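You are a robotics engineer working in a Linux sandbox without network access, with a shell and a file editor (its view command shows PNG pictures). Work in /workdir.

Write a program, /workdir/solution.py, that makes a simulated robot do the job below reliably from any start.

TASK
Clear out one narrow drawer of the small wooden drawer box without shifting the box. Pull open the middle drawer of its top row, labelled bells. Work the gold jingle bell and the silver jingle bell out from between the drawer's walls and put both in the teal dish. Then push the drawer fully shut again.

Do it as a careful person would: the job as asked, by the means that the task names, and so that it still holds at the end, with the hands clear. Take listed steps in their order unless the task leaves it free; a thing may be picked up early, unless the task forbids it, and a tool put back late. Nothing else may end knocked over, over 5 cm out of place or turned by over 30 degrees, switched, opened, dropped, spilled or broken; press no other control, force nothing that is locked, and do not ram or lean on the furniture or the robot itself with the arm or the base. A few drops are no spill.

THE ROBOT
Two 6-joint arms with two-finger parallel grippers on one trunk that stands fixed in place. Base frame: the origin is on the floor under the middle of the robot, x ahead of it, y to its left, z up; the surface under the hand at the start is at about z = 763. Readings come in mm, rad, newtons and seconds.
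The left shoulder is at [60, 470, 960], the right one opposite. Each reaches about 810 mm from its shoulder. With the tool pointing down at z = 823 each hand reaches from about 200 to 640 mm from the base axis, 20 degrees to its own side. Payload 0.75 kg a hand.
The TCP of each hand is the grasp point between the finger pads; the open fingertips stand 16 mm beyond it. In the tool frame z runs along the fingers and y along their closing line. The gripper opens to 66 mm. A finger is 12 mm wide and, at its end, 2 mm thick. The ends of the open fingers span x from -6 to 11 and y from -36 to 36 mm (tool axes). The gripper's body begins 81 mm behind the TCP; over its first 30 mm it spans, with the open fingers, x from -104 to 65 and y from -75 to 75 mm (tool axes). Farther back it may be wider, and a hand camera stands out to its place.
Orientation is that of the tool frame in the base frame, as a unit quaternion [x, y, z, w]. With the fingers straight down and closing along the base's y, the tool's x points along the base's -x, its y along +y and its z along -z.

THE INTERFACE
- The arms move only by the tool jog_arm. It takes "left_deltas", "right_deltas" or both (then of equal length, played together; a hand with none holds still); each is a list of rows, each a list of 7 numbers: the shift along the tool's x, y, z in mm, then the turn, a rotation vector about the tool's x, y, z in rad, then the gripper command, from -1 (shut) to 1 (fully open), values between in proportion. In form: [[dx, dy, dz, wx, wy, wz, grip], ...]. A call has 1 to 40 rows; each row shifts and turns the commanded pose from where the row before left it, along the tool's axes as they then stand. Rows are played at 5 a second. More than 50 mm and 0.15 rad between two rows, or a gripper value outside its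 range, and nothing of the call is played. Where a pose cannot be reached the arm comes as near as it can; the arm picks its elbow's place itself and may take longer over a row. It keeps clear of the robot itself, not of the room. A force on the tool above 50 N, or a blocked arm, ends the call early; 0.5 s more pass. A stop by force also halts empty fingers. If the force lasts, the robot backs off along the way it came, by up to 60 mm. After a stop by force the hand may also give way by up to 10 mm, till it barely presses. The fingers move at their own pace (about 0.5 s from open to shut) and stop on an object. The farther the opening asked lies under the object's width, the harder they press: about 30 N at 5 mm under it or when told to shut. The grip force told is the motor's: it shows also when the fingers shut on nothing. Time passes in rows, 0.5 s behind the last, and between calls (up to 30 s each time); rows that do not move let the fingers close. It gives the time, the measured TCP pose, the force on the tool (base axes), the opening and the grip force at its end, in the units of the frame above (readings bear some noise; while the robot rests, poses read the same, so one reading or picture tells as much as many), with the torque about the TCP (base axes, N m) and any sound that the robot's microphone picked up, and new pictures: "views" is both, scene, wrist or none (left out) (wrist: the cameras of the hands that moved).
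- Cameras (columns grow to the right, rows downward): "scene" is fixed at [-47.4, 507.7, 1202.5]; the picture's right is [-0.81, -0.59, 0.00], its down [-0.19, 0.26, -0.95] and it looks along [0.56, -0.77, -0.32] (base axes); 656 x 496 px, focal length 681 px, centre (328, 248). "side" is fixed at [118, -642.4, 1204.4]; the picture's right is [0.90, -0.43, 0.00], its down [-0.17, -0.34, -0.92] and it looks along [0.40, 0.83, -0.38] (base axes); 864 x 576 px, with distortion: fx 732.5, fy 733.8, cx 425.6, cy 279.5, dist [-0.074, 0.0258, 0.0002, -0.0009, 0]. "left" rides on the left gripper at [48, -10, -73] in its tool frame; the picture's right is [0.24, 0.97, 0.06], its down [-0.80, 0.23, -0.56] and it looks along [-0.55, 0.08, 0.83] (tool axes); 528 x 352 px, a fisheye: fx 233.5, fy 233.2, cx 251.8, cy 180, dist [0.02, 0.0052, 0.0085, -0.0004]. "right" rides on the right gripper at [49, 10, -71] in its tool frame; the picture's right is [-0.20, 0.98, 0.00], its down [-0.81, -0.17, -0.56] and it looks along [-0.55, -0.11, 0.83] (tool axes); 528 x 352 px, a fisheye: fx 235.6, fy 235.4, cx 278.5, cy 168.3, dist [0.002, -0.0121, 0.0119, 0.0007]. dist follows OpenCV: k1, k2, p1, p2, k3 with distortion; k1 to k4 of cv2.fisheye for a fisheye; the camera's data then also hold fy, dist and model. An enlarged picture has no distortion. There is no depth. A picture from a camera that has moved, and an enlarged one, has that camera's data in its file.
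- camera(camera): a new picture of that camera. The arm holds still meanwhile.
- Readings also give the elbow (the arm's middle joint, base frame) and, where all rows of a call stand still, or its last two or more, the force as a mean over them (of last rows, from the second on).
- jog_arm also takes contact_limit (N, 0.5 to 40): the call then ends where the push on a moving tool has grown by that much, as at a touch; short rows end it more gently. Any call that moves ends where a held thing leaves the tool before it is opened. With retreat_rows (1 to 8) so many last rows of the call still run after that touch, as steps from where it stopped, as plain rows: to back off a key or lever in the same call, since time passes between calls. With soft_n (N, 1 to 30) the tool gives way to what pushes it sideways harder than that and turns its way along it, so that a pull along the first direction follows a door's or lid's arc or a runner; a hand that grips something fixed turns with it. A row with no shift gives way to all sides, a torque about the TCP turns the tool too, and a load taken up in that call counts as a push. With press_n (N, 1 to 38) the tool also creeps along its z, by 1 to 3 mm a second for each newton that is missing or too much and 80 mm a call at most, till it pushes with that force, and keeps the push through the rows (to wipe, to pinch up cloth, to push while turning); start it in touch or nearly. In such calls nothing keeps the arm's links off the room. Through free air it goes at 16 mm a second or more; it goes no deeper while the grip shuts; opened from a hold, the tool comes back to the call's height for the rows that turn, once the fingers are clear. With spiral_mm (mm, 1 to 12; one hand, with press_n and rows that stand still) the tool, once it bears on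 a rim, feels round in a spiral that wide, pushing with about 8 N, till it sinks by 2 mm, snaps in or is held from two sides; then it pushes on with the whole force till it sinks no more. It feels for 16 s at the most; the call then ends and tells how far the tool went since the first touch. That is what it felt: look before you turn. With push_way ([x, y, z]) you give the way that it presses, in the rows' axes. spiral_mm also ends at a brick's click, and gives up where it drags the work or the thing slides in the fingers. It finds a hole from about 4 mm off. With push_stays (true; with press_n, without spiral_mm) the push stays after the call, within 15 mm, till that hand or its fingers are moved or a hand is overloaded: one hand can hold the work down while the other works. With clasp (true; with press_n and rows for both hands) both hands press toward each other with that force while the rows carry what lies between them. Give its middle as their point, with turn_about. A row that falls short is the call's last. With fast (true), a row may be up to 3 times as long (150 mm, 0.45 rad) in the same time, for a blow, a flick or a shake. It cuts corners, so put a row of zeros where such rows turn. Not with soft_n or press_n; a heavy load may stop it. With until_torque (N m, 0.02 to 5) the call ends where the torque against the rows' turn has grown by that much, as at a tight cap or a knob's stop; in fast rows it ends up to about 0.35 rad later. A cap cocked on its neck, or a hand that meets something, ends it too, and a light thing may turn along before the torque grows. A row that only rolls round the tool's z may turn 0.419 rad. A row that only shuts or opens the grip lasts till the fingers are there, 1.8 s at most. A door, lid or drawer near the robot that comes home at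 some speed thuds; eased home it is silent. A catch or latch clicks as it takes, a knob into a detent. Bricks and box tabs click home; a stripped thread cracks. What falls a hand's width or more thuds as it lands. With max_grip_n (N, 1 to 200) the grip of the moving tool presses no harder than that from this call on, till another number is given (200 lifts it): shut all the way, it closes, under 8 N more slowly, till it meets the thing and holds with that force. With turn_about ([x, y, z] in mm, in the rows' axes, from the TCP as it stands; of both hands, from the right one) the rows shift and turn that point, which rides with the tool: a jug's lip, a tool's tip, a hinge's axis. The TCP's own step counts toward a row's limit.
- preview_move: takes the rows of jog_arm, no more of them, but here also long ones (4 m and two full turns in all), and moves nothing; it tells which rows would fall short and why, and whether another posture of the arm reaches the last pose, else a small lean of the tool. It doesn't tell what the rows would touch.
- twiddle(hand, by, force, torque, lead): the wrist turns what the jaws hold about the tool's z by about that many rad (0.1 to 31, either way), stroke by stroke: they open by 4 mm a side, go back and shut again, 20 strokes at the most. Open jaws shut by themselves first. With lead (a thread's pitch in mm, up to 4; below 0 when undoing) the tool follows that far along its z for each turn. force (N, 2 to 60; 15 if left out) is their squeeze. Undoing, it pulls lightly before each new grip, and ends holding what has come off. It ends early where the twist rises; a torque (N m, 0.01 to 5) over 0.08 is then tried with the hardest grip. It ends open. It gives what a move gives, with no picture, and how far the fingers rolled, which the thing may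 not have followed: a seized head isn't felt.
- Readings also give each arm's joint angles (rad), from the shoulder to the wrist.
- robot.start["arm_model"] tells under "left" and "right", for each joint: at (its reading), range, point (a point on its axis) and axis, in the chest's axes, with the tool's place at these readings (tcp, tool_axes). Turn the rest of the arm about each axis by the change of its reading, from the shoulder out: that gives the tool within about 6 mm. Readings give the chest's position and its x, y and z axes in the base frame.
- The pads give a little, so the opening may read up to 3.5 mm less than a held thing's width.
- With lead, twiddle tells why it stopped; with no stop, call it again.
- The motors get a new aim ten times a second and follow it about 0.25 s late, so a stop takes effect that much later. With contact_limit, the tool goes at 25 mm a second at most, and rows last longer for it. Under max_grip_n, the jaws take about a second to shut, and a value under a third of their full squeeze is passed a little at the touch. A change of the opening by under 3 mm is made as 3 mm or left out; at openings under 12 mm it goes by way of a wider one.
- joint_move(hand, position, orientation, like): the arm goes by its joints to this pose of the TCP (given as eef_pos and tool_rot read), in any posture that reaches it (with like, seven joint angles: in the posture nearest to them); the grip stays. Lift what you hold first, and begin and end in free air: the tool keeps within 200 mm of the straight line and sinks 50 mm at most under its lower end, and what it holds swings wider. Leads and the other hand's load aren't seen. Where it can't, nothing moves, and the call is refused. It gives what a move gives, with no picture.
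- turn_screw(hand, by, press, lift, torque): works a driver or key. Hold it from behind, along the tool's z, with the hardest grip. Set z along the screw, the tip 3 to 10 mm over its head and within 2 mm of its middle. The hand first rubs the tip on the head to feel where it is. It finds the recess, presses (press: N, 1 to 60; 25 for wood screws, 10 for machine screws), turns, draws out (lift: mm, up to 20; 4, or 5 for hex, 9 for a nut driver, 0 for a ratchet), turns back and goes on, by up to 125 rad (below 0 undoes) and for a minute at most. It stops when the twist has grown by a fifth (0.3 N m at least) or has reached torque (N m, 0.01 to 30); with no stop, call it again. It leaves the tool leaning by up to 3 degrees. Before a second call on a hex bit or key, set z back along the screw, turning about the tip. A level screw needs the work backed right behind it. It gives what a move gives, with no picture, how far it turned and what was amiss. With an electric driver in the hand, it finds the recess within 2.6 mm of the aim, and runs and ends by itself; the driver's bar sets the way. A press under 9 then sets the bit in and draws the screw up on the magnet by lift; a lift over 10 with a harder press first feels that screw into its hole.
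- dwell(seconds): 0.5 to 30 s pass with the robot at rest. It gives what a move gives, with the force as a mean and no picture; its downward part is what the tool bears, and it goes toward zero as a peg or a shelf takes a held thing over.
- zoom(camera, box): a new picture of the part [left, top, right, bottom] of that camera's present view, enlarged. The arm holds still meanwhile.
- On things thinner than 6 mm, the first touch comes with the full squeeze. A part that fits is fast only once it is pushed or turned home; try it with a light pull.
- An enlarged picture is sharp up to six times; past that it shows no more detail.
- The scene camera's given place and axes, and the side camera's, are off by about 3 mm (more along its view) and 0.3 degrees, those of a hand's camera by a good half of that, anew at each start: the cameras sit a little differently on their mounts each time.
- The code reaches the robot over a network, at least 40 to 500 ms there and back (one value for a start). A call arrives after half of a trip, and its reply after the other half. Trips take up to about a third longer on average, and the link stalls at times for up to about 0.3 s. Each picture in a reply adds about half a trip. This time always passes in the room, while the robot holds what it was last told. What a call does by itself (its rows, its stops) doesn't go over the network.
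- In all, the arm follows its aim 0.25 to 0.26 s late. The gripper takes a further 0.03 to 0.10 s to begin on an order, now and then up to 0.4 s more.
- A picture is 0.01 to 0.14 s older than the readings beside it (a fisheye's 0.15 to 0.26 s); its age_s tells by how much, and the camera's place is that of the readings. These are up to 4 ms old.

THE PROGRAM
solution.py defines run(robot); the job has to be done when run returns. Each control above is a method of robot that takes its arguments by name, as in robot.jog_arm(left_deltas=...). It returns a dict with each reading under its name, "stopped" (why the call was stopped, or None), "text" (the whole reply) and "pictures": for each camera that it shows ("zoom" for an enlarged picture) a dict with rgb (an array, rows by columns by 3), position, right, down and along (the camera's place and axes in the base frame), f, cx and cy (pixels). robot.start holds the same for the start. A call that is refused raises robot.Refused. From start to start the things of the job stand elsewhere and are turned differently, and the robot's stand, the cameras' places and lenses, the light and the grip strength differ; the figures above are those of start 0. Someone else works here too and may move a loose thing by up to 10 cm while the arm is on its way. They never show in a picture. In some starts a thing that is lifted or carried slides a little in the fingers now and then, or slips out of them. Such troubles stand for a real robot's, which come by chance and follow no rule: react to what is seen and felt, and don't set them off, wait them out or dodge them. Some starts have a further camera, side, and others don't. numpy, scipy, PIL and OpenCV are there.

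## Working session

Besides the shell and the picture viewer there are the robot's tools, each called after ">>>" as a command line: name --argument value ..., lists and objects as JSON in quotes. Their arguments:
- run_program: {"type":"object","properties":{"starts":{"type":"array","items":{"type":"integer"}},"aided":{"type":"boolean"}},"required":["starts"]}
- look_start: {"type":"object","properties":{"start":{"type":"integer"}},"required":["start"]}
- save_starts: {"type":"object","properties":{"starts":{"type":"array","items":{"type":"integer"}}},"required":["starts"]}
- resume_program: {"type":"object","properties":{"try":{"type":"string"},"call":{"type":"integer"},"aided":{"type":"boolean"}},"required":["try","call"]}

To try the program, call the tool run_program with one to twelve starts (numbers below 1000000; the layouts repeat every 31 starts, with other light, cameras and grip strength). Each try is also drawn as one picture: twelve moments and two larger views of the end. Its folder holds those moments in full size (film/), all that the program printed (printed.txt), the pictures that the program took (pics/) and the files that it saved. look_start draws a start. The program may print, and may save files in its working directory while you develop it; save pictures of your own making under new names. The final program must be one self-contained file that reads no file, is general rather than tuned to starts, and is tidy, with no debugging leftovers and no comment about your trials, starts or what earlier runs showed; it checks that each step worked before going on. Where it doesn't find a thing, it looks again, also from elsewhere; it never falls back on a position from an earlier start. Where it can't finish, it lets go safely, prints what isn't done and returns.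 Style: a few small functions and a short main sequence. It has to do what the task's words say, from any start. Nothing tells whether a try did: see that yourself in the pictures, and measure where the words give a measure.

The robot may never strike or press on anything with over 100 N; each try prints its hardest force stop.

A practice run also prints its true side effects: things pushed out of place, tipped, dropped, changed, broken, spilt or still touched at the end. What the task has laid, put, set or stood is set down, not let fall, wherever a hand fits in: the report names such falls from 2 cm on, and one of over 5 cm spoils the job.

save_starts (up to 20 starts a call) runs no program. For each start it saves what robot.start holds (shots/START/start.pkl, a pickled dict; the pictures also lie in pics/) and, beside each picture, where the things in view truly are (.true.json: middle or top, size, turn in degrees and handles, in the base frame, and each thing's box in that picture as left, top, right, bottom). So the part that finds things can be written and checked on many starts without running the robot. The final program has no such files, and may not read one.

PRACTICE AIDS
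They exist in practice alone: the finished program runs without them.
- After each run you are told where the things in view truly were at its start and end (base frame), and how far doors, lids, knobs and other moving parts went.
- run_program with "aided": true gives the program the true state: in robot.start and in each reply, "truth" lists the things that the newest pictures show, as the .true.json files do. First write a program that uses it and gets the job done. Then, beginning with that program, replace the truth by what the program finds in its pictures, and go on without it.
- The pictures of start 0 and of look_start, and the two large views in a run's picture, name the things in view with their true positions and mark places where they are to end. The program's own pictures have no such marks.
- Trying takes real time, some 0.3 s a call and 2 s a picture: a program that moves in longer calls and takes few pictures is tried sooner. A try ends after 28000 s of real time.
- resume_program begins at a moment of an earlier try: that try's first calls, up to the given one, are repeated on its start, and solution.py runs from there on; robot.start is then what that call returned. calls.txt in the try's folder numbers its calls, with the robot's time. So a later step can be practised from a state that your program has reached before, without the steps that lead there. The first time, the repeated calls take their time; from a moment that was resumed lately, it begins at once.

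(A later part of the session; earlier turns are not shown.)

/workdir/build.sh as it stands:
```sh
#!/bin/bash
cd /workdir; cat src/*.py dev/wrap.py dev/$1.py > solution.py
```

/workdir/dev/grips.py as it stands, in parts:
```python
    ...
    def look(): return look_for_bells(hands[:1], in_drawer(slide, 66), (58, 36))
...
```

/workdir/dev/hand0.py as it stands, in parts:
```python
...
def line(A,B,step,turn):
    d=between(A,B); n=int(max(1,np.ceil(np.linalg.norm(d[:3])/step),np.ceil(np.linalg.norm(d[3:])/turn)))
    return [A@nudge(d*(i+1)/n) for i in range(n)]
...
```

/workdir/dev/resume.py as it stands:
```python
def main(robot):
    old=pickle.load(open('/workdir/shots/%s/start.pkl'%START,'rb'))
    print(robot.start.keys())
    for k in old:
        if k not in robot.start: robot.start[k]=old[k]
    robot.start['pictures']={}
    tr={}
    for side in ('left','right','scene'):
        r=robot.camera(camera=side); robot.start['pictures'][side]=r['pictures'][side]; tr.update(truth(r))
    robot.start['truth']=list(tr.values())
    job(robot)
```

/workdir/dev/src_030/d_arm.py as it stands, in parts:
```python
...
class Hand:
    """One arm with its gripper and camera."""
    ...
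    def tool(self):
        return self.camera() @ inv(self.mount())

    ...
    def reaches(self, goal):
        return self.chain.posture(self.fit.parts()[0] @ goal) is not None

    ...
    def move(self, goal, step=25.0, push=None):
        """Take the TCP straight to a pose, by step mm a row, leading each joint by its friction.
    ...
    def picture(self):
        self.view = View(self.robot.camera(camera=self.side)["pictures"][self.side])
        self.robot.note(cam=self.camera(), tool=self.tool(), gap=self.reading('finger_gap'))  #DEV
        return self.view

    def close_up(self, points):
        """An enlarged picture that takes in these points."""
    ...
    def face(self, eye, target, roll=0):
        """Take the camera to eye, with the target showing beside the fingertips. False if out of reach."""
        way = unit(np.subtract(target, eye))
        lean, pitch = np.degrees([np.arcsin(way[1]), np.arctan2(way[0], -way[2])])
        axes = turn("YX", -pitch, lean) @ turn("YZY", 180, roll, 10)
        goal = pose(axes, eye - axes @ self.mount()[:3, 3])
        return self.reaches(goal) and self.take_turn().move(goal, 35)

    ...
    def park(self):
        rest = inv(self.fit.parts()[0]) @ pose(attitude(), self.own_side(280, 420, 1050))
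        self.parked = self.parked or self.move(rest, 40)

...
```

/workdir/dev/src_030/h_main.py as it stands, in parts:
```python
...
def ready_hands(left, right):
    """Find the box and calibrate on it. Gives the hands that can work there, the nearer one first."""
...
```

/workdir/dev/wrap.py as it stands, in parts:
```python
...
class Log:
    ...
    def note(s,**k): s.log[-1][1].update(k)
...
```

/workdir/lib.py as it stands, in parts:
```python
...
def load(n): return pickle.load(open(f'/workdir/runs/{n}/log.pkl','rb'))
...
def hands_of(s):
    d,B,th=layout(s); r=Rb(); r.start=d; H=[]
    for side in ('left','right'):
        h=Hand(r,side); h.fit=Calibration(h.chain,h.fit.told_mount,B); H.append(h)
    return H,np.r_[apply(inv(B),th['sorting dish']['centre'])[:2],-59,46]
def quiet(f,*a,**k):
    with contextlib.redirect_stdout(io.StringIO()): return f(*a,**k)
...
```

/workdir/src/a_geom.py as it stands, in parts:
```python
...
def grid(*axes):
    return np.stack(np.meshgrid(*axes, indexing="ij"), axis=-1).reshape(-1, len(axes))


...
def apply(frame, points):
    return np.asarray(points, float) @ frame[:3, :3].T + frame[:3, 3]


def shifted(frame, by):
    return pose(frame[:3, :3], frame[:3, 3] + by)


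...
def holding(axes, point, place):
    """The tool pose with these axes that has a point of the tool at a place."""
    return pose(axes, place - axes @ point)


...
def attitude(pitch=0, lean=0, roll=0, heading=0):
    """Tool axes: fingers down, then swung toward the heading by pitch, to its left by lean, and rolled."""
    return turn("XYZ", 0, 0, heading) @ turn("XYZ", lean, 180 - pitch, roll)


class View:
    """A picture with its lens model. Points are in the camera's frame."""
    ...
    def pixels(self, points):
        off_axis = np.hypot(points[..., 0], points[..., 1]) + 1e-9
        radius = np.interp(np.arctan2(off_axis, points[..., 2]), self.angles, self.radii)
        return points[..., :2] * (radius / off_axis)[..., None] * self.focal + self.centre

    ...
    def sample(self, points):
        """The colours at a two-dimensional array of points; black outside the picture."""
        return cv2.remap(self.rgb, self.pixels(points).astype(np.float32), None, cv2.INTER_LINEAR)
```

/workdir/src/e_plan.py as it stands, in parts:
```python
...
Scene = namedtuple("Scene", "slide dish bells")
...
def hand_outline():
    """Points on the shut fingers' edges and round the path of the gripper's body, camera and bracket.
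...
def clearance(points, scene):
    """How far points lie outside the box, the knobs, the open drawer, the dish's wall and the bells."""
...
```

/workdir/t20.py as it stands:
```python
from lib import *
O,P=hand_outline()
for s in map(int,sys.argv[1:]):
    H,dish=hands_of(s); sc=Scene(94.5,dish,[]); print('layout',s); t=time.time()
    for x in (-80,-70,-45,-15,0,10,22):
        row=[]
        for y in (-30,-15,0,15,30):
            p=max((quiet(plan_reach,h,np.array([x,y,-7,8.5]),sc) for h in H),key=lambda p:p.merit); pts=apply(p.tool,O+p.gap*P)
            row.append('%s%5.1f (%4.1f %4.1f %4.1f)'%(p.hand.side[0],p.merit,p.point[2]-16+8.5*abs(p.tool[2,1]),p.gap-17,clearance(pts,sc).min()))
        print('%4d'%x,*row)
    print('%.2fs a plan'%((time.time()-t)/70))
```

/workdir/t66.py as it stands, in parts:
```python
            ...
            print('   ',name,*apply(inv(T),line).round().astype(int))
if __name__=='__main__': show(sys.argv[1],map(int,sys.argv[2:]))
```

```bash
cd /workdir && grep -n -A22 '## grasp' runs/034_start6210/out.txt | cut -c1-230 | sed -n 1,110p
```

```text
103:## grasp right [-33.  -30.6  -7.    9. ] merit -3.2
104-  move r [-47.8  -8.6  75.4] err [0.4 0.9 0.8] F [ -7.8 -11.6  -0.3] gap 26.0 t 216.9 # 76
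105-  sight 64 True chi 1 jump [-0.1  0.1  0.1] box [449.5 -52.8 838.3] zeros [ -6.1  -4.1   8.   39.5  -9.8 -59.8] mount [-3.3  0.6 -0.5]
106-  move r [-40.  -18.4  31.4] err [-1.2  1.   2. ] F [2.8 5.5 4.7] gap 26.0 t 218.8 # 78
107-  move r [-37.3 -21.8  16. ] err [-0.5  0.1  2.4] F [2.  3.7 6. ] gap 26.0 t 220.4 # 79
108-  move r [-35.2 -24.3   4.4] err [ 1.6 -0.6  1.7] F [0.8 4.3 5.4] gap 26.0 t 222.2 # 80
109-  move r [-35.7 -24.2   3.9] err [ 0.1 -1.   1.1] F [-4.2 -7.6  2. ] gap 26.0 t 223.5 # 81
110-  grip 0 15.7 33.1
111-   TRUTH #82 bell [-35.1   0.2   0. ] 94.1 jing [  7.7 -29.1  -5. ] 0 sort [-133.5 -133.2  -72. ] 0 jing [-34.4 -29.9  -5. ] 0 smal [ 68.3   0.5 -21. ] 0
112-  move r [-38.6 -20.1  23.7] err [0.7 1.4 3.1] F [ 9.2 13.3 -3.7] gap 15.7 t 226.6 # 83
113-  move r [-47.8  -8.6  75.4] err [-0.8 -0.4 -0.1] F [-15.  -23.7  -4.2] gap 15.7 t 228.6 # 84
114-   TRUTH #84 bell [-35.1   0.2   0. ] 94.1 jing [  7.7 -29.1  -5. ] 0 sort [-133.5 -133.2  -72. ] 0 jing [-47.9 -14.   66. ] 0 smal [ 68.3   0.5 -21. ] 0
115-  plan right [-134.1 -134.   -73.5    9. ] merit -1.9 [  8.6 -13.9 -84.8   3.7   0.   12.7  11.9  -7.4   4.6   6.4] room 12.2
116-  move r [-128.5 -138.9   80. ] err [ 0.4 -0.3  0.7] F [ 7.9 13.8 -0.6] gap 15.7 t 233.2 # 85
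117-  move r [-128.5 -138.9  -12.5] err [ 0.2 -0.8 -0.1] F [1.  1.7 6.8] gap 15.7 t 235.2 # 86
118-  dish 0.56 [-133.1 -134.   -59. ] 49.0 colour -0.02 -0.08
119-  move r [-128.5 -138.9  -43.5] err [0.2 1.2 1.1] F [1.5 1.9 7.1] gap 15.7 t 236.9 # 88
120-  move r [-128.5 -138.9  -57.5] err [ 0.6 -0.5  1.1] F [0.3 4.2 5.8] gap 15.7 t 238.5 # 89
121-   TRUTH #89 bell [-35.1   0.2   0. ] 94.1 jing [  7.7 -29.1  -5. ] 0 sort [-133.5 -133.2  -72. ] 0 jing [-122.8 -141.2  -66. ] 1 smal [ 68.3   0.5 -21. ] 0
122-  grip 24.36146150660674 24.6 0.0
123-  move r [-128.5 -138.9  -37.5] err [-0.2  0.5  0.6] F [ -0.9  -2.  -10.5] gap 24.6 t 241.8 # 91
124-  move r [-128.5 -138.9   80. ] err [2.2 1.8 2.2] F [-0.5  0.4 -9.6] gap 24.6 t 243.6 # 92
125-   TRUTH #92 bell [-35.1   0.2   0. ] 94.1 jing [  7.7 -29.1  -5. ] 0 sort [-133.5 -133.2  -72. ] 0 jing [-114.8 -151.6  -72. ] 74 smal [ 68.3   0.5 -21. ] 0
--
150:## grasp SWEEP left [  9.2 -29.6  -7.    9. ] merit -6.1
151-  move r [-139.2 -379.7  211.5] err [1.4 1.6 3.9] F [ 2.2  2.  -8.8] gap 66.1 t 282.2 # 109
152-  move l [-53.7   3.9  70.5] err [-2.6 -0.2  0.7] F [-9.9 17.3  2.3] gap 0.0 t 292.0 # 111
153-  sight 77 True chi 3 jump [-0.6 -0.8  0.3] box [447.3 -62.1 838.4] zeros [ -0.7  -1.4  -1.8  27.8  13.2 -17.1] mount [-1.4  1.2  0.3]
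154-  move l [-17.7 -19.8  26.5] err [-2.3 -0.4 -1.3] F [-11.4  19.9   4.2] gap 0.0 t 294.3 # 113
155-  move l [ -8.3 -26.   15. ] err [-1.   2.5 -1.5] F [-12.7  22.1   3.1] gap 0.0 t 295.9 # 114
156-  move l [ -8.1 -26.6  15.5] err [ 0.4  1.  -0.7] F [-11.3  22.5   3.4] gap 0.0 t 296.9 # 115
157-  move l [ -1.3 -30.6   6.5] err [-0.2 -0.1 -0.3] F [-12.7  23.4   3.6] gap 0.0 t 298.6 # 116
158-   TRUTH #116 bell [-35.1   0.2   0. ] 94.1 jing [ 10.5 -26.8  -5. ] 0 sort [-133.5 -133.2  -72. ] 0 jing [-114.8 -151.6  -72. ] 74 smal [ 68.3   0.5 -21. ] 0
159-  move l [ -1.3 -16.6   6.5] err [ 0.3 -1.2  1. ] F [ 13.7 -24.8  -6.6] gap 0.0 t 301.0 # 117
160-   TRUTH #117 bell [-35.1   0.2   0. ] 94.1 jing [ 13.5 -15.5  -5. ] 0 sort [-133.5 -133.2  -72. ] 0 jing [-114.8 -151.6  -72. ] 74 smal [ 68.3   0.5 -21. ] 0
161-  move l [-13.  -22.9  20.7] err [-0.3 -0.2 -0.7] F [ 13.6 -22.9  -7.2] gap 0.0 t 302.8 # 118
162-  move l [-53.7   3.9  70.5] err [0.1 0.6 0.7] F [ 11.1 -21.1  -6. ] gap 0.0 t 305.2 # 119
163-   TRUTH #119 bell [-35.1   0.2   0. ] 94.1 jing [ 13.5 -15.5  -5. ] 0 sort [-133.5 -133.2  -72. ] 0 jing [-114.8 -151.6  -72. ] 74 smal [ 68.3   0.5 -21. ] 0
164-  move l [-210.6  464.9  211.6] err [ 1.3 -1.1  2.5] F [ 1.8 -1.9 -9.8] gap 0.0 t 312.8 # 120
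165-  move r [-171.3 -163.4   81.8] err [-0.3  2.1  2.8] F [-6.  -8.1 -1.1] gap 66.1 t 317.9 # 121
166-  sight 52 True chi 2 jump [ 0.  -0.1  0. ] box [449.1 -52.8 838.4] zeros [ -5.4  -3.9   8.   39.   -8.8 -58.1] mount [-3.3  0.7 -0.7]
167-  dish 0.86 [-133.1 -133.   -59. ] 49 colour 0.48 0.41
168-  move r [-169.6 -163.6   82. ] err [-1.2  1.   1.9] F [1.  2.  5.6] gap 66.1 t 319.4 # 123
169-  sight 50 True chi 1 jump [-0. -0.  0.] box [449.1 -52.8 838.4] zeros [ -5.4  -3.8   8.   38.9  -8.8 -58.1] mount [-3.3  0.7 -0.7]
170-  move r [-168.6 -186.2   76.7] err [-0.5  0.2  1.5] F [ 8.  11.1 -0.6] gap 66.1 t 321.5 # 126
171-  sight 47 True chi 1 jump [0.  0.  0.1] box [449.2 -52.7 838.2] zeros [ -5.5  -3.4   7.7  39.   -8.9 -58.1] mount [-3.3  0.7 -0.6]
172-  bells near [-133.1 -133.   -73.5] [-152.82, -93.38, -73.5, 7.0, 0.11] [-133.45, -160.5, -73.5, 7.75, 0.12] [-114.7, -150.12, -73.5, 8.5, 0.87] [-91.2, -111.75, -73.5, 7.88, 0.14]
--
187:## grasp right [ 15.2 -16.6  -7.    9.1] merit -8.7
188-  move r [-58.7  11.9  72.2] err [ 0.2 -0.7  0.1] F [ -4.1 -11.3   1.5] gap 26.0 t 350.3 # 137
189-  sight 60 True chi 2 jump [-0.  -0.  -0.1] box [449.4 -52.5 838.4] zeros [ -5.7  -2.9   6.6  39.1  -8.7 -58.5] mount [-3.3  0.7 -0.6]
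190-  move r [-14.4  -5.7  21.5] err [ 1.5 -1.8  0.4] F [0.2 4.5 6. ] gap 26.0 t 352.5 # 139
191-  move r [-4.2 -9.7  9.9] err [ 1.2 -0.6  6.7] F [-11.  -17.6   8.6] gap 25.2 t 354.2 # 140
192-  move r [-4.6 -9.6  9.3] err [ 1.6 -0.5  7.1] F [-10.2 -17.8  10.7] gap 25.2 t 355.4 # 141
193-   TRUTH #141 bell [-31.1   0.6   0. ] 90.4 jing [ 17.5 -15.1  -5. ] 0 sort [-133.5 -133.2  -72. ] 0 smal [ 69.3   0.6 -21. ] 0
194-  move r [-9.3 -7.7 15.7] err [ 4.2 -3.  -0.2] F [ -5.1 -13.    3.4] gap 25.8 t 356.6 # 142
195-  move r [-58.7  11.9  72.2] err [ 0.2 -0.4 -0.9] F [ 0.9  0.9 -8.9] gap 26.0 t 359.3 # 143
196-   TRUTH #143 bell [-31.1   0.6   0. ] 90.4 jing [ 17.5 -15.1  -5. ] 0 sort [-133.5 -133.2  -72. ] 0 smal [ 69.3   0.6 -21. ] 0
197-  move r [-170.3 -163.4   81.9] err [-0.1  1.7  2.4] F [ 6.6 12.5 -0.5] gap 66.1 t 367.3 # 144
198-  sight 50 True chi 1 jump [ 0. -0.  0.] box [449.5 -52.6 838.3] zeros [ -5.9  -2.8   6.7  39.1  -8.7 -58.3] mount [-3.3  0.7 -0.6]
199-  dish 0.86 [-133.1 -133.   -59. ] 49 colour 0.48 0.42
200-  move r [-169.6 -163.5   82. ] err [1.  0.7 1.3] F [4.2 5.8 3.1] gap 66.1 t 368.8 # 146
201-  sight 47 True chi 0 jump [-0. -0. -0.] box [449.5 -52.7 838.3] zeros [ -6.   -2.9   6.8  39.1  -8.7 -58.3] mount [-3.3  0.7 -0.6]
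202-  move r [-168.7 -186.1   76.8] err [0.5 0.7 1.8] F [ 7.5 11.1 -1.2] gap 66.1 t 370.9 # 149
203-  sight 48 True chi 0 jump [ 0. -0.  0.] box [449.5 -52.7 838.3] zeros [ -6.   -2.8   6.7  39.1  -8.7 -58.3] mount [-3.3  0.7 -0.6]
204-  bells near [-133.1 -133.   -73.5] [-173.32, -175.75, -73.5, 7.88, 0.12] [-133.82, -160.25, -73.5, 8.0, 0.12] [-114.45, -150.25, -73.5, 8.5, 0.86]
205-   TRUTH #151 bell [-31.1   0.6   0. ] 90.4 jing [ 17.5 -15.1  -5. ] 0 sort [-133.5 -133.2  -72. ] 0 jing [-114.8 -151.6  -72. ] 74 smal [ 69.3   0.6 -21. ] 0
206-  move r [-139.6  -14.2  128.4] err [ 0.5 -0.7 -2.5] F [ -3.2 -13.    0.3] gap 66.1 t 375.4 # 152
207-  sight 93 True chi 2 jump [ 0.  -0.  -0.1] box [449.4 -52.6 838.4] zeros [ -5.8  -2.8   6.7  39.1  -8.6 -58.2] mount [-3.3  0.7 -0.6]
208-  label contrast 0.50 slide 90.4
209-  move r [-55.7 -32.   83.4] err [ 1.2 -0.2 -1.3] F [-7.2 -8.7  0.5] gap 66.1 t 380.1 # 154
--
219:## grasp right [ 18.6 -16.4  -7.    9. ] merit -11.3
220-  move r [-53.4  13.8  73.1] err [-0.3 -0.5 -1.1] F [ -6.9 -19.1  -0.7] gap 24.9 t 399.6 # 160
221-  sight 59 True chi 1 jump [-0. -0.  0.] box [449.7 -52.7 838.5] zeros [ -6.2  -2.7   6.4  39.1  -8.5 -58.2] mount [-3.3  0.7 -0.6]
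222-  move r [-11.2  -4.7  22.8] err [ 0.1 -2.  -0.4] F [0.2 4.2 5.2] gap 24.9 t 401.8 # 162
223-  move r [-1.3 -9.  11. ] err [-0.4 -0.7  3.1] F [ -9.8 -13.5   8.2] gap 24.4 t 403.5 # 163
224-  move r [-1.2 -8.8 10.4] err [ 0.3 -0.8  4. ] F [ -9.  -14.9   7.7] gap 24.4 t 404.5 # 164
225-  move r [-1.4 -8.4  9. ] err [ 0.6 -0.7  5.2] F [-11.4 -20.4   8. ] gap 24.1 t 405.7 # 165
226-  move r [-1.7 -8.3  7.6] err [ 1.1 -0.4  6.5] F [ -8.8 -17.   10.5] gap 24.1 t 406.9 # 166
227-  move r [-2.2 -8.5  6.2] err [1.8 1.3 7.7] F [-10.6 -20.5   8.6] gap 24.1 t 408.1 # 167
228-  move r [  6.2 -12.3   2.1] err [-3.8  5.9 11.3] F [-6.8 -0.8 14. ] gap 24.1 t 409.9 # 168
229-  move r [  6.8 -12.9   1.5] err [-4.1  6.9 11.7] F [-14.1 -16.5  14. ] gap 23.8 t 411.8 # 169
230-   TRUTH #169 bell [-27.4   3.9   0. ] 87.7 jing [ 21.3 -12.8  -5. ] 0 sort [-133.5 -133.2  -72. ] 0 smal [ 70.1   2.6 -21. ] 0
231-  move r [-6.2 -6.8 16.9] err [-0.6  0.5  1. ] F [ 1.3  0.7 -8. ] gap 24.9 t 413.2 # 170
232-  move r [-53.4  13.8  73.1] err [ 0.4 -0.6  0.2] F [ 0.3  1.  -8.3] gap 24.9 t 415.7 # 171
233-   TRUTH #171 bell [-27.4   3.9   0. ] 87.7 jing [ 21.3 -12.8  -5. ] 0 sort [-133.5 -133.2  -72. ] 0 smal [ 70.1   2.6 -21. ] 0
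234-  move r [-170.3 -163.4   81.8] err [0.3 0.3 0.1] F [ 8.1 11.8 -0.6] gap 66.1 t 423.9 # 172
235-  sight 48 True chi 15 jump [-0.4 -0.8  0.1] box [472.2 -73.7 838.3] zeros [-60.1  -2.5   6.5  39.1  -8.6 -57.5] mount [-3.3  0.7 -0.6]
236-  dish 0.86 [-134.1 -135.   -59. ] 49 colour 0.47 0.41
237-  move r [-170.6 -165.6   82. ] err [ 0.8 -0.3  0.2] F [ 9.5 11.1  0. ] gap 66.1 t 425.4 # 174
238-  sight 46 True chi 8 jump [-0.6 -1.   0. ] box [484.4 -85.1 838.2] zeros [-89.4  -2.3   6.5  39.   -8.6 -57.3] mount [-3.3  0.7 -0.6]
239-  move r [-169.7 -188.1   76.8] err [-0.8 -0.4 -0.2] F [ 7.3 11.5 -2.1] gap 66.1 t 427.7 # 177
240-  sight 45 True chi 4 jump [-0.1 -0.4  0. ] box [487.8 -88.2 838.2] zeros [-97.5  -2.    6.3  38.9  -8.7 -57.1] mount [-3.3  0.7 -0.6]
241-  bells near [-134.1 -135.   -73.5] [-173.57, -177.5, -73.5, 8.12, 0.13] [-134.57, -162.12, -73.5, 7.88, 0.11] [-115.45, -152.25, -73.5, 8.5, 0.85]
--
256:## grasp right [ 19.3 -16.1  -7.    7.9] merit -11.2
257-  move r [-53.7  14.1  73.2] err [-0.1 -1.1 -3.1] F [ -8.5 -22.7  -1.4] gap 24.9 t 455.9 # 188
258-  sight 58 True chi 11 jump [-0.  -0.   0.1] box [489.2 -89.3 838.6] zeros [-100.8   -2.8    6.1   38.9   -8.7  -57.8] mount [-3.3  0.7 -0.6]
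259-  move r [-11.3  -4.3  22.9] err [ 1.2 -0.7 -0.8] F [-1.   1.4  5.8] gap 24.9 t 458.4 # 190
260-  move r [-1.4 -8.7 11.1] err [0.7 1.1 6.4] F [-2.8 -0.7 10.8] gap 24.1 t 459.9 # 191
261-  move r [-1.6 -9.  10.5] err [1.9 0.5 3.8] F [ 5.6 11.8 10.3] gap 24.1 t 461.1 # 192
262-  move r [-2.8 -9.1  9.1] err [3.3 0.7 5.5] F [ 7.8 13.5 10.8] gap 24.1 t 462.3 # 193
263-  move r [-4.1 -9.3  7.7] err [4.1 0.2 7. ] F [11.5 16.7 11.8] gap 24.6 t 463.5 # 194
264-  move r [-5.1 -9.   6.3] err [5.  0.  8.4] F [ 8.4 10.3 10.7] gap 24.6 t 464.7 # 195
265-  move r [  6.  -11.9   2.2] err [-2.6  5.6 11.4] F [-13.9 -16.2  12.4] gap 24.1 t 466.6 # 196
266-  move r [  6.6 -12.5   1.6] err [-3.   6.5 11.8] F [-1.3  8.  15.3] gap 24.1 t 468.4 # 197
267-   TRUTH #197 bell [-21.5   5.4   0. ] 84.6 jing [ 27.2 -11.3  -5. ] 0 sort [-133.5 -133.2  -72. ] 0 smal [ 72.    3.8 -21. ] 0
268-  move r [-6.4 -6.5 17. ] err [ 1.6 -0.  -1.1] F [ 4.2  2.3 -7.5] gap 24.9 t 470.0 # 198
269-  move r [-53.7  14.1  73.2] err [-1.   1.1 -1.2] F [ 0.4 -1.2 -8. ] gap 24.9 t 472.4 # 199
```

```bash
cd /workdir && python t20.py 10
```

```text
layout 10
 -80 l-11.6 ( 2.0  5.5 -1.2) r -4.6 (-2.7  5.6  1.6) r -1.4 (-5.5  8.4  4.6) r -3.6 (-1.9  5.9  3.7) r-20.3 (-5.5  8.8 -6.2)
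 -70 r -6.6 (-1.2  5.7  0.3) r -3.0 (-2.5  5.6  3.9) r -0.5 (-6.4  8.7  5.8) r -3.0 (-1.8  5.8  4.9) r -6.7 (-1.4  5.5  0.1)
 -45 r -1.2 (-5.3  9.1  4.9) r -0.5 (-5.7  9.0  6.4) r -0.5 (-5.7  8.9  6.5) r -0.5 (-5.7  9.0  6.4) r -1.2 (-5.3  9.1  4.9)
 -15 r -8.2 ( 2.0  5.5  1.9) r -3.3 (-1.9  6.0  4.1) r -1.1 (-5.8  7.3  5.2) r -3.3 (-1.6  6.2  4.4) r -8.7 (-1.3  5.5 -0.9)
   0 l-11.4 ( 1.5  5.5 -1.1) l -4.8 (-2.8  5.5  2.0) r -3.3 (-4.1  6.8  2.8) r -4.8 (-3.0  5.6  2.0) r-15.1 (-6.2 10.2 -4.3)
  10 l-14.7 ( 2.0  6.0 -2.5) l -6.4 (-2.8  7.3  0.4) r -4.3 (-4.9  5.8  2.0) r -6.5 (-2.7  7.8  0.2) r-18.0 (-3.5  5.6 -5.1)
  22 r-24.1 ( 1.9  6.5 -5.7) r-12.6 ( 1.5  9.0 -1.9) r-10.2 (-0.4  8.0 -1.1) r-14.6 ( 1.8  8.8 -2.4) r-26.9 ( 1.6  5.5 -6.2)
1.77s a plan
```

```bash
cd /workdir && for d in runs/0{13,17,18,19,22,23,24,27,28,29}_*; do [ -f $d/out.txt ] && echo $(basename $d) $(grep -h '^## grasp' $d/out.txt | head -2 | sed 's/## grasp //; s/merit//' | tr -s ' '); done | awk '{print}' | cut -c1-140 | python -c "
import sys,re
for l in sys.stdin:
    xs=re.findall(r'\[ ?(-?[\d.]+) (-?[\d.]+) (-?[\d.]+) [\d.]+ ?\] (-?[\d.]+)',l)
    if any(float(x[0])>-25 or float(x[3])<-5 for x in xs if float(x[2])>-20): print(l.strip())
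"; ls runs | wc -l; ls runs/*/out.txt | wc -l
```

```text
017_start9 right [-35.8 -9.8 -7. 9.2] -1.4 right [-71.7 23.6 -7. 9.2] -6.3
018_start1009 left [-60.7 14.4 -7. 8. ] -1.9 left [-22.6 -25.6 -7. 8.2] -4.0
018_start1018 right [-32.9 -3.5 -7. 8. ] -2.3 right [-57.2 28.9 -7. 8. ] -5.2
019_start2015 left [-63.8 6.6 -7. 9. ] -2.9 left [-24.4 -17.1 -7. 9. ] -3.6
019_start2022 left [-42.3 -15.4 -7. 8.8] -1.0 right [-60.4 16.1 -7. 8.8] -5.2
019_start2028 right [-49.7 -14.6 -7. 8.2] -2.0 left [-64.1 28.6 -7. 8.2] -5.4
019_start2031 right [-44.7 25.2 -7. 9. ] -2.2 right [-18.4 -21.6 -7. 9.1] -5.9
019_start2033 left [-30.4 -29.6 -7. 8.8] -2.9 left [-58.9 31.1 -7. 8.5] -5.7
019_start2034 left [-48.4 -24.9 -7. 9. ] -1.0 left [-18. -14.2 -7. 9. ] -2.7
023_start3002 right [-31.4 -3.8 -7. 8. ] -2.8 right [-55.4 28.8 -7. 8. ] -5.1
023_start3003 left [-35.8 -4.6 -7. 8.5] -0.8 right [-2.7 25.6 -7. 8.5] -8.3
024_start2031 right [-25.4 -19.8 -7. 9. ] -3.9 left [-59.3 -29. -7. 9. ] -5.6
024_start3002 right [-30.4 -4.2 -7. 8. ] -3.0 right [-55. 28.8 -7. 8. ] -5.3
024_start3007 left [-63.7 6.5 -7. 8.9] -3.3 left [-23. -17.1 -7. 9.1] -4.3
027_start4002 left [-42.4 -24. -7. 9.2] -2.1 right [19.4 4.5 -7. 9.2] -8.0
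027_start4003 right [-25.7 -7.6 -7. 9. ] -2.9 right [14. 8.6 -7. 9. ] -6.9
028_start4003 right [-28.2 -7.5 -7. 9. ] -2.7 right [12.4 19.6 -7. 9.1] -8.6
028_start4008 right [-35.6 -9.5 -7. 9.1] -1.7 left [-71. 23.9 -7. 9.1] -6.1
028_start4012 left [-47.7 -16. -7. 8.2] -0.8 left [-61.1 27.2 -7. 8.2] -6.3
029_start4017 left [-29.9 -29.8 -7. 8.6] -3.4 left [-58.1 30.2 -7. 8.5] -5.5
029_start4019 left [-29.8 -14.5 -7. 9.2] -2.8 right [ 9.8 15.1 -7. 9.5] -6.7
029_start4025 right [-32.5 -3.6 -7. 8. ] -2.7 right [-12. 31. -7. 8.] -10.1
139
112
```

```bash
cd /workdir
for d in runs/0{27,28,29}_*; do echo $(basename $d) $(grep -h 'label contrast' $d/out.txt | awk '{print $NF}'); done
```

```text
027_start4000 0.1 91.4 94.1 94.6 94.3 93.5 0.1 0.1
027_start4001 0.1 94.0 93.8 93.9 93.6 92.7 0.2 0.1
027_start4002 0.1 93.0 93.2 93.1 91.5 91.2 0.3 0.4
027_start4003 0.3 90.3 90.1 89.7 89.5 89.8 0.6 0.6
027_start4004 0.1 94.9 94.8 95.4 94.8 95.3 0.1 0.2
027_start4005 0.4 95.5 95.1 94.7 95.8 95.6 0.1 0.3
027_start4006 0.2 93.8 93.4 93.9 92.6 92.2 0.2 0.1
027_start4007 0.4 93.7 93.4 93.2 91.0 91.7 91.6 18.1 18.3 18.4 0.1 0.2
028_start4003 0.2 92.8 92.6 92.6 92.6 92.1 0.8 0.8 0.1 0.2
028_start4008 0.3 94.5 95.9 95.5 95.6 95.3 0.1 0.2
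028_start4009 0.3 94.7 94.7 94.3 95.5 92.8 0.5 0.8
028_start4010 0.3 94.7 95.0 95.3 95.1 94.9 0.1 0.2
028_start4011 0.2 92.8 93.5 93.5 93.1 92.9 88.3 88.3 0.5 0.4
028_start4012 0.0 93.7 93.6 94.3 90.1 94.9 0.2 0.1
028_start4013 0.3 91.6 92.6 92.6 92.5 92.5 0.1 0.2
028_start4016 0.2 93.9 94.4 94.0 90.2 0.0
029_start4014 0.0 94.3 94.4 94.9 95.1 94.7 0.1 0.1
029_start4015 0.4 94.3 94.3 95.0 95.2 92.7 0.1 0.2
029_start4017 0.3 94.3 94.1 94.5 94.3 95.0 0.5 0.3
029_start4018 0.2 93.5 93.5 93.5 91.0 93.4 0.3 0.1
029_start4019 0.2 93.0 92.8 92.9 93.3 90.4 0.2 0.1
029_start4020 0.3 94.6 94.9 95.1 95.0 94.3 90.2 -3.9 94.1 0.1 0.4
029_start4021 0.3 93.9 93.9 94.1 93.6 93.7 0.1 0.1
029_start4022 0.3 90.8 91.2 90.3 90.5 90.1 2.1 2.0 0.1 0.2
029_start4023 0.3 94.0 93.4 93.4 95.0 95.2 0.1 0.2
029_start4024 0.2 94.4 93.9 94.2 94.0 94.1 0.7 0.7
029_start4025 0.2 94.7 94.5 94.6 93.7 93.9 1.1 1.1 0.2 0.3
029_start4028 0.1 93.1 93.8 94.1 94.1 91.3 0.2 0.0
```

```bash
cd /workdir && cp -r src dev/src_034 && cat > t68.py <<'EOF'
from lib import *
O,P=hand_outline()
for s in (10,3,20):
    H,dish=hands_of(s); sc=Scene(94,dish,[])
    for b in ([9,-29],[9,29],[20,-29],[20,29],[-5,30],[15,-16],[-80,29],[-80,-29]):
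        inward=np.array([0,-np.sign(b[1]),0]); spot=np.r_[np.r_[b,-7]-5.5*inward+[0,0,7],0]
        p=max((quiet(plan_reach,h,spot,sc) for h in H),key=lambda p:p.merit)
        way=inward+[0.35*np.sign(-45-b[0]),0,0]
        print(s,b,p.hand.side,'%.1f'%p.merit,'y',p.tool[:3,1].round(2).tolist(),'z',p.tool[:3,2].round(2).tolist(),'straight',[round(float(clearance(apply(shifted(p.tool,L*inward),O),sc).min()),1) for L in (0,7,14,21,28)],'diag',[round(float(clearance(apply(shifted(p.tool,L*way),O),sc).min()),1) for L in (7,14,21,28)])
EOF
python t68.py
```

```text
10 [9, -29] left -5.7 y [-0.18, -0.92, 0.34] z [0.59, -0.38, -0.72] straight [0.3, -6.7, -1.4, -3.9, -3.1] diag [-6.7, -1.4, -3.9, -3.1]
10 [9, 29] right -6.5 y [0.15, -0.94, -0.31] z [0.52, 0.34, -0.78] straight [-0.1, -5.0, -2.0, -3.0, -4.0] diag [-5.0, -2.0, -3.0, -4.0]
10 [20, -29] left -12.7 y [-0.14, -0.94, 0.32] z [0.62, -0.33, -0.71] straight [-2.3, -4.4, -4.3, -2.2, -6.2] diag [-4.4, -4.3, -0.8, -6.2]
10 [20, 29] right -15.6 y [0.3, -0.95, 0.07] z [0.69, 0.16, -0.7] straight [-2.8, -2.8, -4.5, -2.8, -6.7] diag [-2.5, -4.5, -0.4, -0.4]
10 [-5, 30] right -3.5 y [0.15, -0.92, -0.37] z [0.33, 0.39, -0.86] straight [2.5, 2.6, 2.6, 2.6, -0.4] diag [2.6, 2.6, 2.6, -0.4]
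10 [15, -16] left -5.8 y [-0.1, -0.99, 0.11] z [0.68, -0.15, -0.72] straight [0.3, -6.7, -0.3, -3.9, -3.1] diag [-6.7, -0.3, -3.9, -3.1]
10 [-80, 29] right -2.5 y [0.1, 0.91, 0.39] z [-0.23, 0.4, -0.89] straight [3.5, 3.5, 3.5, 3.5, 0.7] diag [5.9, 6.3, 5.4, 0.7]
10 [-80, -29] left -3.0 y [-0.0, 0.87, -0.49] z [-0.17, -0.48, -0.86] straight [3.0, 3.0, 3.0, 3.0, -1.3] diag [4.3, 4.3, 4.3, -1.3]
3 [9, -29] left -5.7 y [-0.18, -0.92, 0.34] z [0.58, -0.38, -0.72] straight [0.2, -6.7, -1.5, -3.8, -3.2] diag [-6.7, -1.5, -3.8, -3.2]
3 [9, 29] right -5.7 y [0.18, -0.92, -0.34] z [0.59, 0.38, -0.72] straight [0.2, -6.7, -1.5, -3.8, -3.2] diag [-6.7, -1.5, -3.8, -3.2]
3 [20, -29] left -12.9 y [-0.15, -0.95, 0.29] z [0.63, -0.31, -0.71] straight [-1.7, -4.7, -3.6, -1.7, -5.6] diag [-4.7, -3.6, -1.4, -5.6]
3 [20, 29] right -12.9 y [0.15, -0.94, -0.3] z [0.63, 0.33, -0.71] straight [-1.5, -5.3, -3.1, -1.9, -5.1] diag [-5.3, -3.1, -1.9, -5.1]
3 [-5, 30] right -3.5 y [0.15, -0.92, -0.37] z [0.33, 0.39, -0.86] straight [2.6, 2.6, 2.6, 2.6, -0.4] diag [2.6, 2.6, 2.6, -0.4]
3 [15, -16] right -5.7 y [-0.1, -0.99, 0.11] z [0.68, -0.15, -0.72] straight [0.3, -6.7, -0.3, -3.9, -3.1] diag [-6.7, -0.3, -3.9, -3.1]
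3 [-80, 29] right -2.7 y [0.04, 0.9, 0.43] z [-0.19, 0.43, -0.88] straight [3.3, 3.4, 3.4, 3.4, 1.3] diag [5.7, 7.5, 5.7, 1.3]
3 [-80, -29] left -3.1 y [0.0, 0.87, -0.5] z [-0.17, -0.49, -0.85] straight [3.0, 3.1, 3.1, 3.1, -1.5] diag [3.8, 3.8, 4.1, -1.5]
20 [9, -29] left -7.3 y [-0.14, -0.94, 0.3] z [0.49, -0.33, -0.81] straight [-0.6, -4.6, -2.4, -0.6, -0.6] diag [-4.6, -2.4, 1.1, 0.8]
20 [9, 29] right -5.7 y [0.18, -0.92, -0.34] z [0.58, 0.38, -0.72] straight [0.3, -6.7, -1.4, -3.9, -3.1] diag [-6.7, -1.4, -3.9, -3.1]
20 [20, -29] left -17.7 y [-0.3, -0.94, -0.13] z [0.69, -0.12, -0.71] straight [-4.0, -4.0, -5.5, -4.0, -6.5] diag [-2.8, -5.5, 0.5, -0.4]
20 [20, 29] right -12.7 y [0.14, -0.94, -0.31] z [0.62, 0.33, -0.71] straight [-2.0, -4.6, -4.0, -2.0, -6.0] diag [-4.6, -4.0, -1.0, -6.0]
20 [-5, 30] right -3.5 y [0.15, -0.92, -0.37] z [0.33, 0.4, -0.86] straight [2.6, 2.6, 2.6, 2.6, -0.6] diag [2.6, 2.6, 2.7, -0.6]
20 [15, -16] left -5.9 y [-0.12, -0.99, 0.05] z [0.68, -0.12, -0.73] straight [0.2, -6.8, -0.2, -3.9, -3.1] diag [-6.8, -0.2, -3.9, -3.1]
20 [-80, 29] right -2.9 y [0.03, 0.88, 0.47] z [-0.19, 0.47, -0.86] straight [3.0, 3.0, 3.0, 3.0, -1.1] diag [4.5, 4.5, 4.3, -1.1]
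20 [-80, -29] left -2.5 y [-0.1, 0.92, -0.39] z [-0.23, -0.4, -0.89] straight [3.5, 3.8, 3.8, 3.8, 0.6] diag [6.0, 6.0, 5.4, 0.6]
```

```bash
cd /workdir
cat > dev/look.py <<'EOF'
def main(robot):
    left, right = Hand(robot, "left"), Hand(robot, "right")
    left.other, right.other = right, left
    ready_hands(left, right)
    left.park(); right.park()
    T=np.array([-170,80,130.])
    right.gap=66.
    print(right.face(np.array([-170,-130,340.]),T,0))
    left.gap=25.
    for roll in (0,20,45,90,135,-20,-45,-90):
        goal=holding(attitude(0,-45,roll),np.array([-15,0,-85.]),T)
        if not left.reaches(goal): print('no',roll); continue
        left.move(goal)
        right.picture()
        right.close_up(apply(goal,grid([-110,60],[-80,80],[-140,20])))
        robot.note(left=left.tool(),roll=roll)
        right.close_up(apply(goal,grid([-60,35],[-50,50],[-120,-30])))
        robot.note(left=left.tool(),roll=roll)
    left.park()
EOF
./build.sh look
```

```text
(no output)
```

>>> run_program --starts '[0]'

```text
start 0: the program ran to its end; ended at 71 s after 61 calls; force stops 0; side effects: none; picture: runs/035_start0/film.png
truly, at the start (base frame, mm): bells drawer middle [592.0, 27.0, 847.0], slid to 0.0 (shut 0.0, open 95.0); sorting dish middle [423.0, -119.0, 775.0], turned -132.0 degrees; small drawer box middle [601.0, 27.0, 827.0], turned -88.0 degrees; twine spool middle [571.0, -50.0, 850.0], turned -88.0 degrees; twine drawer middle [595.0, -66.0, 847.0], slid to 0.0 (shut 0.0, open 95.0); buttons drawer middle [589.0, 120.0, 847.0], slid to 0.0 (shut 0.0, open 95.0); spare drawer middle [595.0, -66.0, 786.0], slid to 0.0 (shut 0.0, open 95.0); enamel dot backing film middle [506.0, 242.0, 763.0], turned -85.0 degrees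; gems drawer middle [592.0, 27.0, 786.0], slid to 0.0 (shut 0.0, open 95.0); foam drawer middle [589.0, 120.0, 786.0], slid to 0.0 (shut 0.0, open 95.0); blue pulpboard tag middle [512.0, 345.0, 764.0], turned -54.0 degrees
truly, at the end (base frame, mm): bells drawer middle [592.0, 27.0, 847.0], slid to 0.0 (shut 0.0, open 95.0); sorting dish middle [423.0, -119.0, 775.0], turned -132.0 degrees; small drawer box middle [601.0, 27.0, 827.0], turned -88.0 degrees; twine spool middle [571.0, -50.0, 850.0], turned -88.0 degrees; twine drawer middle [595.0, -66.0, 847.0], slid to 0.0 (shut 0.0, open 95.0); blue pulpboard tag middle [512.0, 345.0, 764.0], turned -54.0 degrees; large enamel dot middle [481.0, 268.0, 765.0], turned -85.0 degrees; buttons drawer middle [589.0, 120.0, 847.0], slid to 0.0 (shut 0.0, open 95.0); spare drawer middle [595.0, -66.0, 786.0], slid to 0.0 (shut 0.0, open 95.0); gems drawer middle [592.0, 27.0, 786.0], slid to 0.0 (shut 0.0, open 95.0); enamel dot backing film middle [506.0, 242.0, 763.0], turned -85.0 degrees; cream pulpboard tag middle [592.0, 381.0, 764.0], turned -148.0 degrees; foam drawer middle [589.0, 120.0, 786.0], slid to 0.0 (shut 0.0, open 95.0)
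truly, parts that move: bells drawer slides from 0 (shut) to 95 (open) mm: 0 at the start, 0 to 0 on the way, 0 at the end; twine drawer slides from 0 (shut) to 95 (open) mm: 0 at the start, 0 to 0 on the way, 0 at the end; buttons drawer slides from 0 (shut) to 95 (open) mm: 0 at the start, 0 to 0 on the way, 0 at the end; spare drawer slides from 0 (shut) to 95 (open) mm: 0 at the start, 0 to 0 on the way, 0 at the end; gems drawer slides from 0 (shut) to 95 (open) mm: 0 at the start, 0 to 0 on the way, 0 at the end; foam drawer slides from 0 (shut) to 95 (open) mm: 0 at the start, 0 to 0 on the way, 0 at the end; stamp press lid turns from 0 (shut) to 186 (open) degrees: -1.2 at the start, -1.2 to -1.2 on the way, -1.2 at the end; press crank turns from 0 (shut) to 1080 (open) degrees: 0 at the start, 0 to 0 on the way, 0 at the end
```

```bash
cd /workdir && cat > t69.py <<'EOF'
from lib import *
log=load('035_start0'); ims=[]
def draw(k,r,lines):
    v=View(r['pictures']['zoom']); im=np.clip((v.rgb/255)**0.55*255,0,255).astype(np.uint8).copy(); M=inv(k['cam'])@k['left']
    s=760/im.shape[1]; im=cv2.resize(im,None,fx=s,fy=s)
    for a,b,c in lines:
        p=(v.pixels(apply(M,[a,b]))+.5)*s; cv2.line(im,tuple(p[0].astype(int)),tuple(p[1].astype(int)),c,1,cv2.LINE_AA)
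    cv2.putText(im,str(k['roll']),(5,20),0,.7,(255,0,0),2)
    return cv2.copyMakeBorder(im,0,max(0,640-im.shape[0]),0,0,0)[:640]
Z=[(k,r) for n,k,r in log if n=='zoom' and 'left' in k]
def box(x0,x1,y0,y1,z0,z1,c):
    P=grid([x0,x1],[y0,y1],[z0,z1]); return [(a,b,c) for a,b in itertools.combinations(P,2) if (a!=b).sum()==1]
if __name__=='__main__':
    print([ (k['roll'],apply(inv(k['left']),k['cam'][:3,3]).round().tolist()) for k,r in Z[::2]])
    L=box(-35,35,-75,75,-81,-81.01,(255,0,0))
    for sy in (1,-1):
        for x0,sl in ((-1.5,-.38),(8.2,.2)):
            L+=[([x0,sy*13.1,16],[x0+60*sl,sy*39.5,-44],(0,255,0)),([x0+60*sl,sy*39.5,-44],[x0+69*sl,sy*39.5,-53],(0,255,0))]
    ims=[draw(k,r,L) for k,r in Z[::2]][:4]
    cv2.imwrite('v/body1.png',np.vstack([np.hstack(ims[:2]),np.hstack(ims[2:4])])[...,::-1])
EOF
python t69.py; grep -c . runs/035_start0/out.txt; grep -n 'no \|Trace' runs/035_start0/out.txt
```

```text
[(0, [-16.0, -297.0, -85.0]), (20, [-117.0, -279.0, -85.0]), (45, [-225.0, -210.0, -85.0]), (90, [-312.0, -1.0, -85.0]), (135, [-224.0, 212.0, -86.0]), (-20, [86.0, -282.0, -88.0]), (-45, [193.0, -212.0, -85.0]), (-90, [282.0, -3.0, -86.0])]
38
```

View /workdir/v/body1.png

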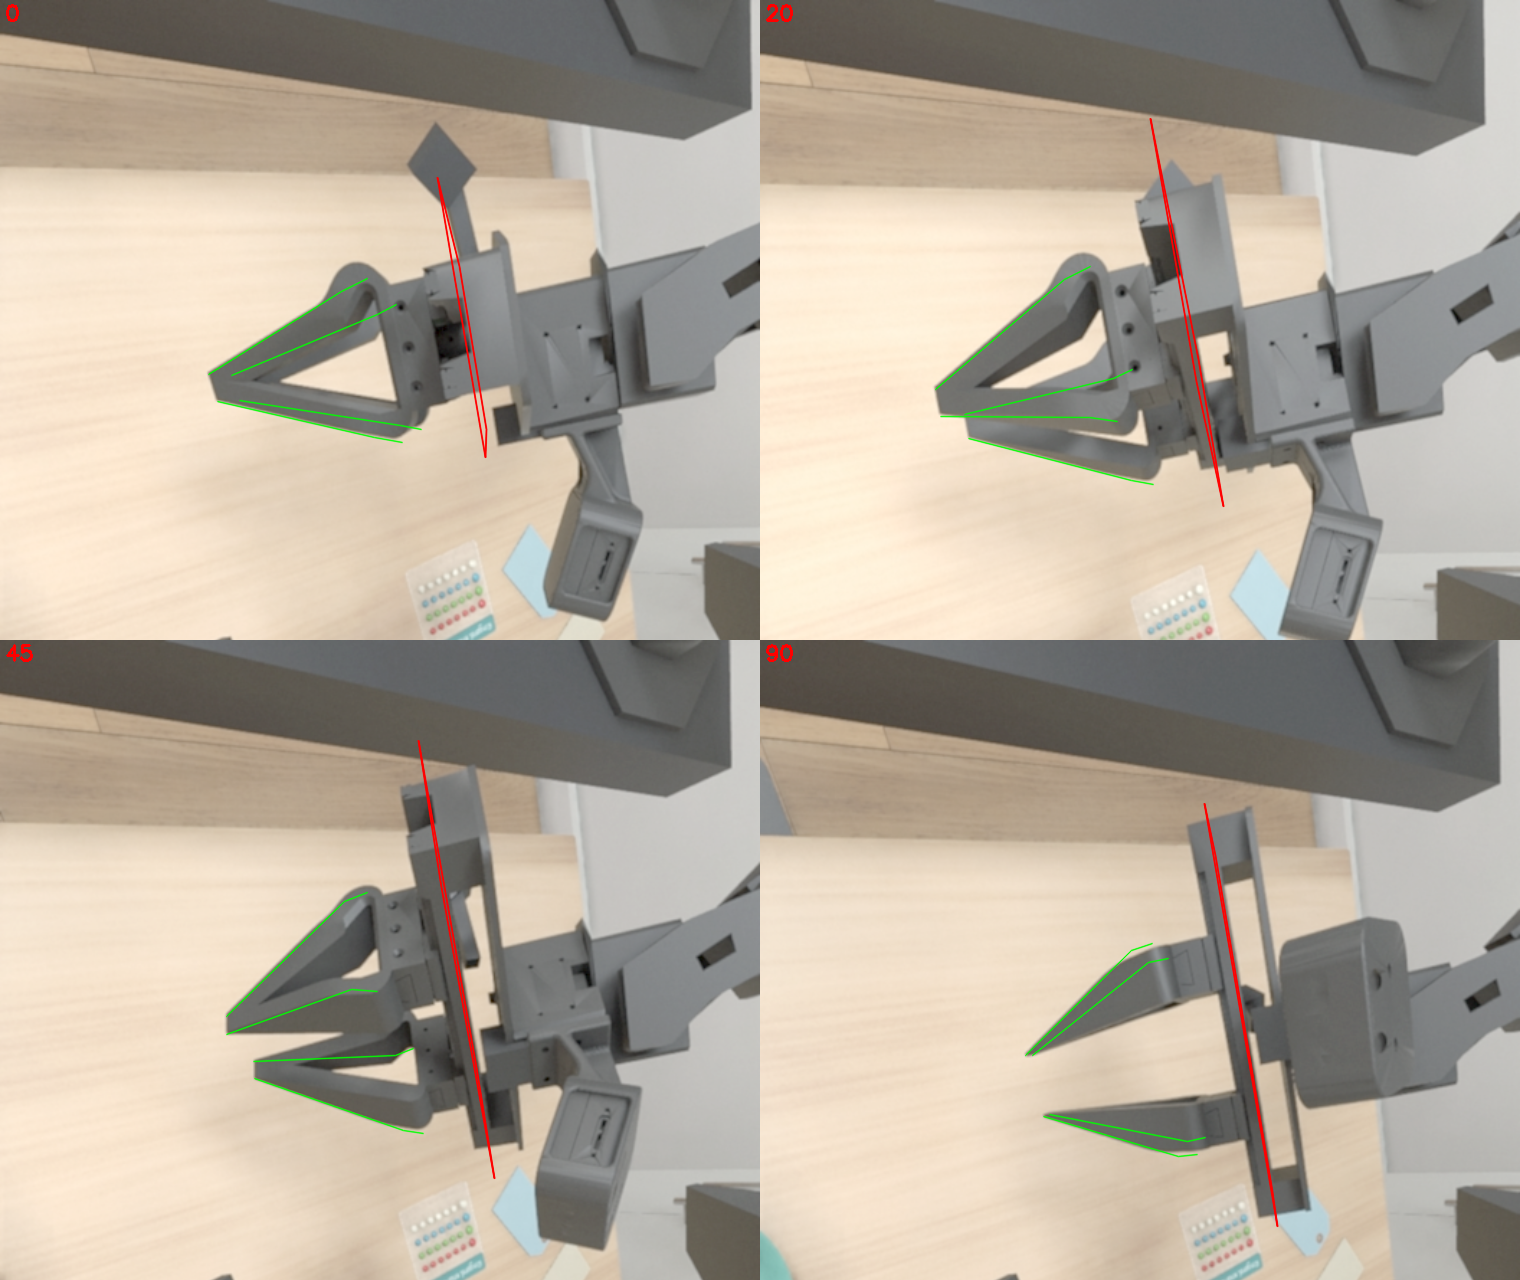

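```bash
cd /workdir && cat > t70.py <<'EOF'
from t69 import *
def rect(k,r,axis,val,lo=-115,hi=85):
    v=View(r['pictures']['zoom']); M=inv(k['cam'])@k['left']; s=4
    u=np.arange(lo,hi,1/s); z=np.arange(-145,20,1/s); U,Zz=np.meshgrid(u,z)
    P=np.stack([U,0*U+val,Zz] if axis=='y' else [0*U+val,U,Zz],-1)
    im=np.clip((v.sample(apply(M,P))/255)**.5*255,0,255).astype(np.uint8).copy(); ov=im.copy()
    for a in range(-110,hi,10):
        if a>lo: cv2.line(ov,(int((a-lo)*s),0),(int((a-lo)*s),9999),(255,0,0) if a%50==0 else (0,0,255),1); cv2.putText(im,str(a),(int((a-lo)*s)-12,650),0,.35,(0,0,0),1)
    for a in range(-140,20,10): cv2.line(ov,(0,(a+145)*s),(9999,(a+145)*s),(255,0,0) if a%50==0 else (0,0,255),1); cv2.putText(im,str(a),(0,(a+145)*s),0,.35,(255,0,0),1)
    im=cv2.addWeighted(im,.75,ov,.25,0); cv2.putText(im,'%s=%d'%(axis,val),(60,600),0,.7,(255,0,0),2)
    return im
ims=[rect(*Z[0],'y',-76),rect(*Z[0],'y',-24),rect(*Z[6],'x',-18,-100,100),rect(*Z[14],'x',22,-100,100)]
cv2.imwrite('v/body2.png',np.vstack([np.hstack(ims[:2]),np.hstack(ims[2:4])])[...,::-1])
EOF
python t70.py
```

```text
(no output)
```

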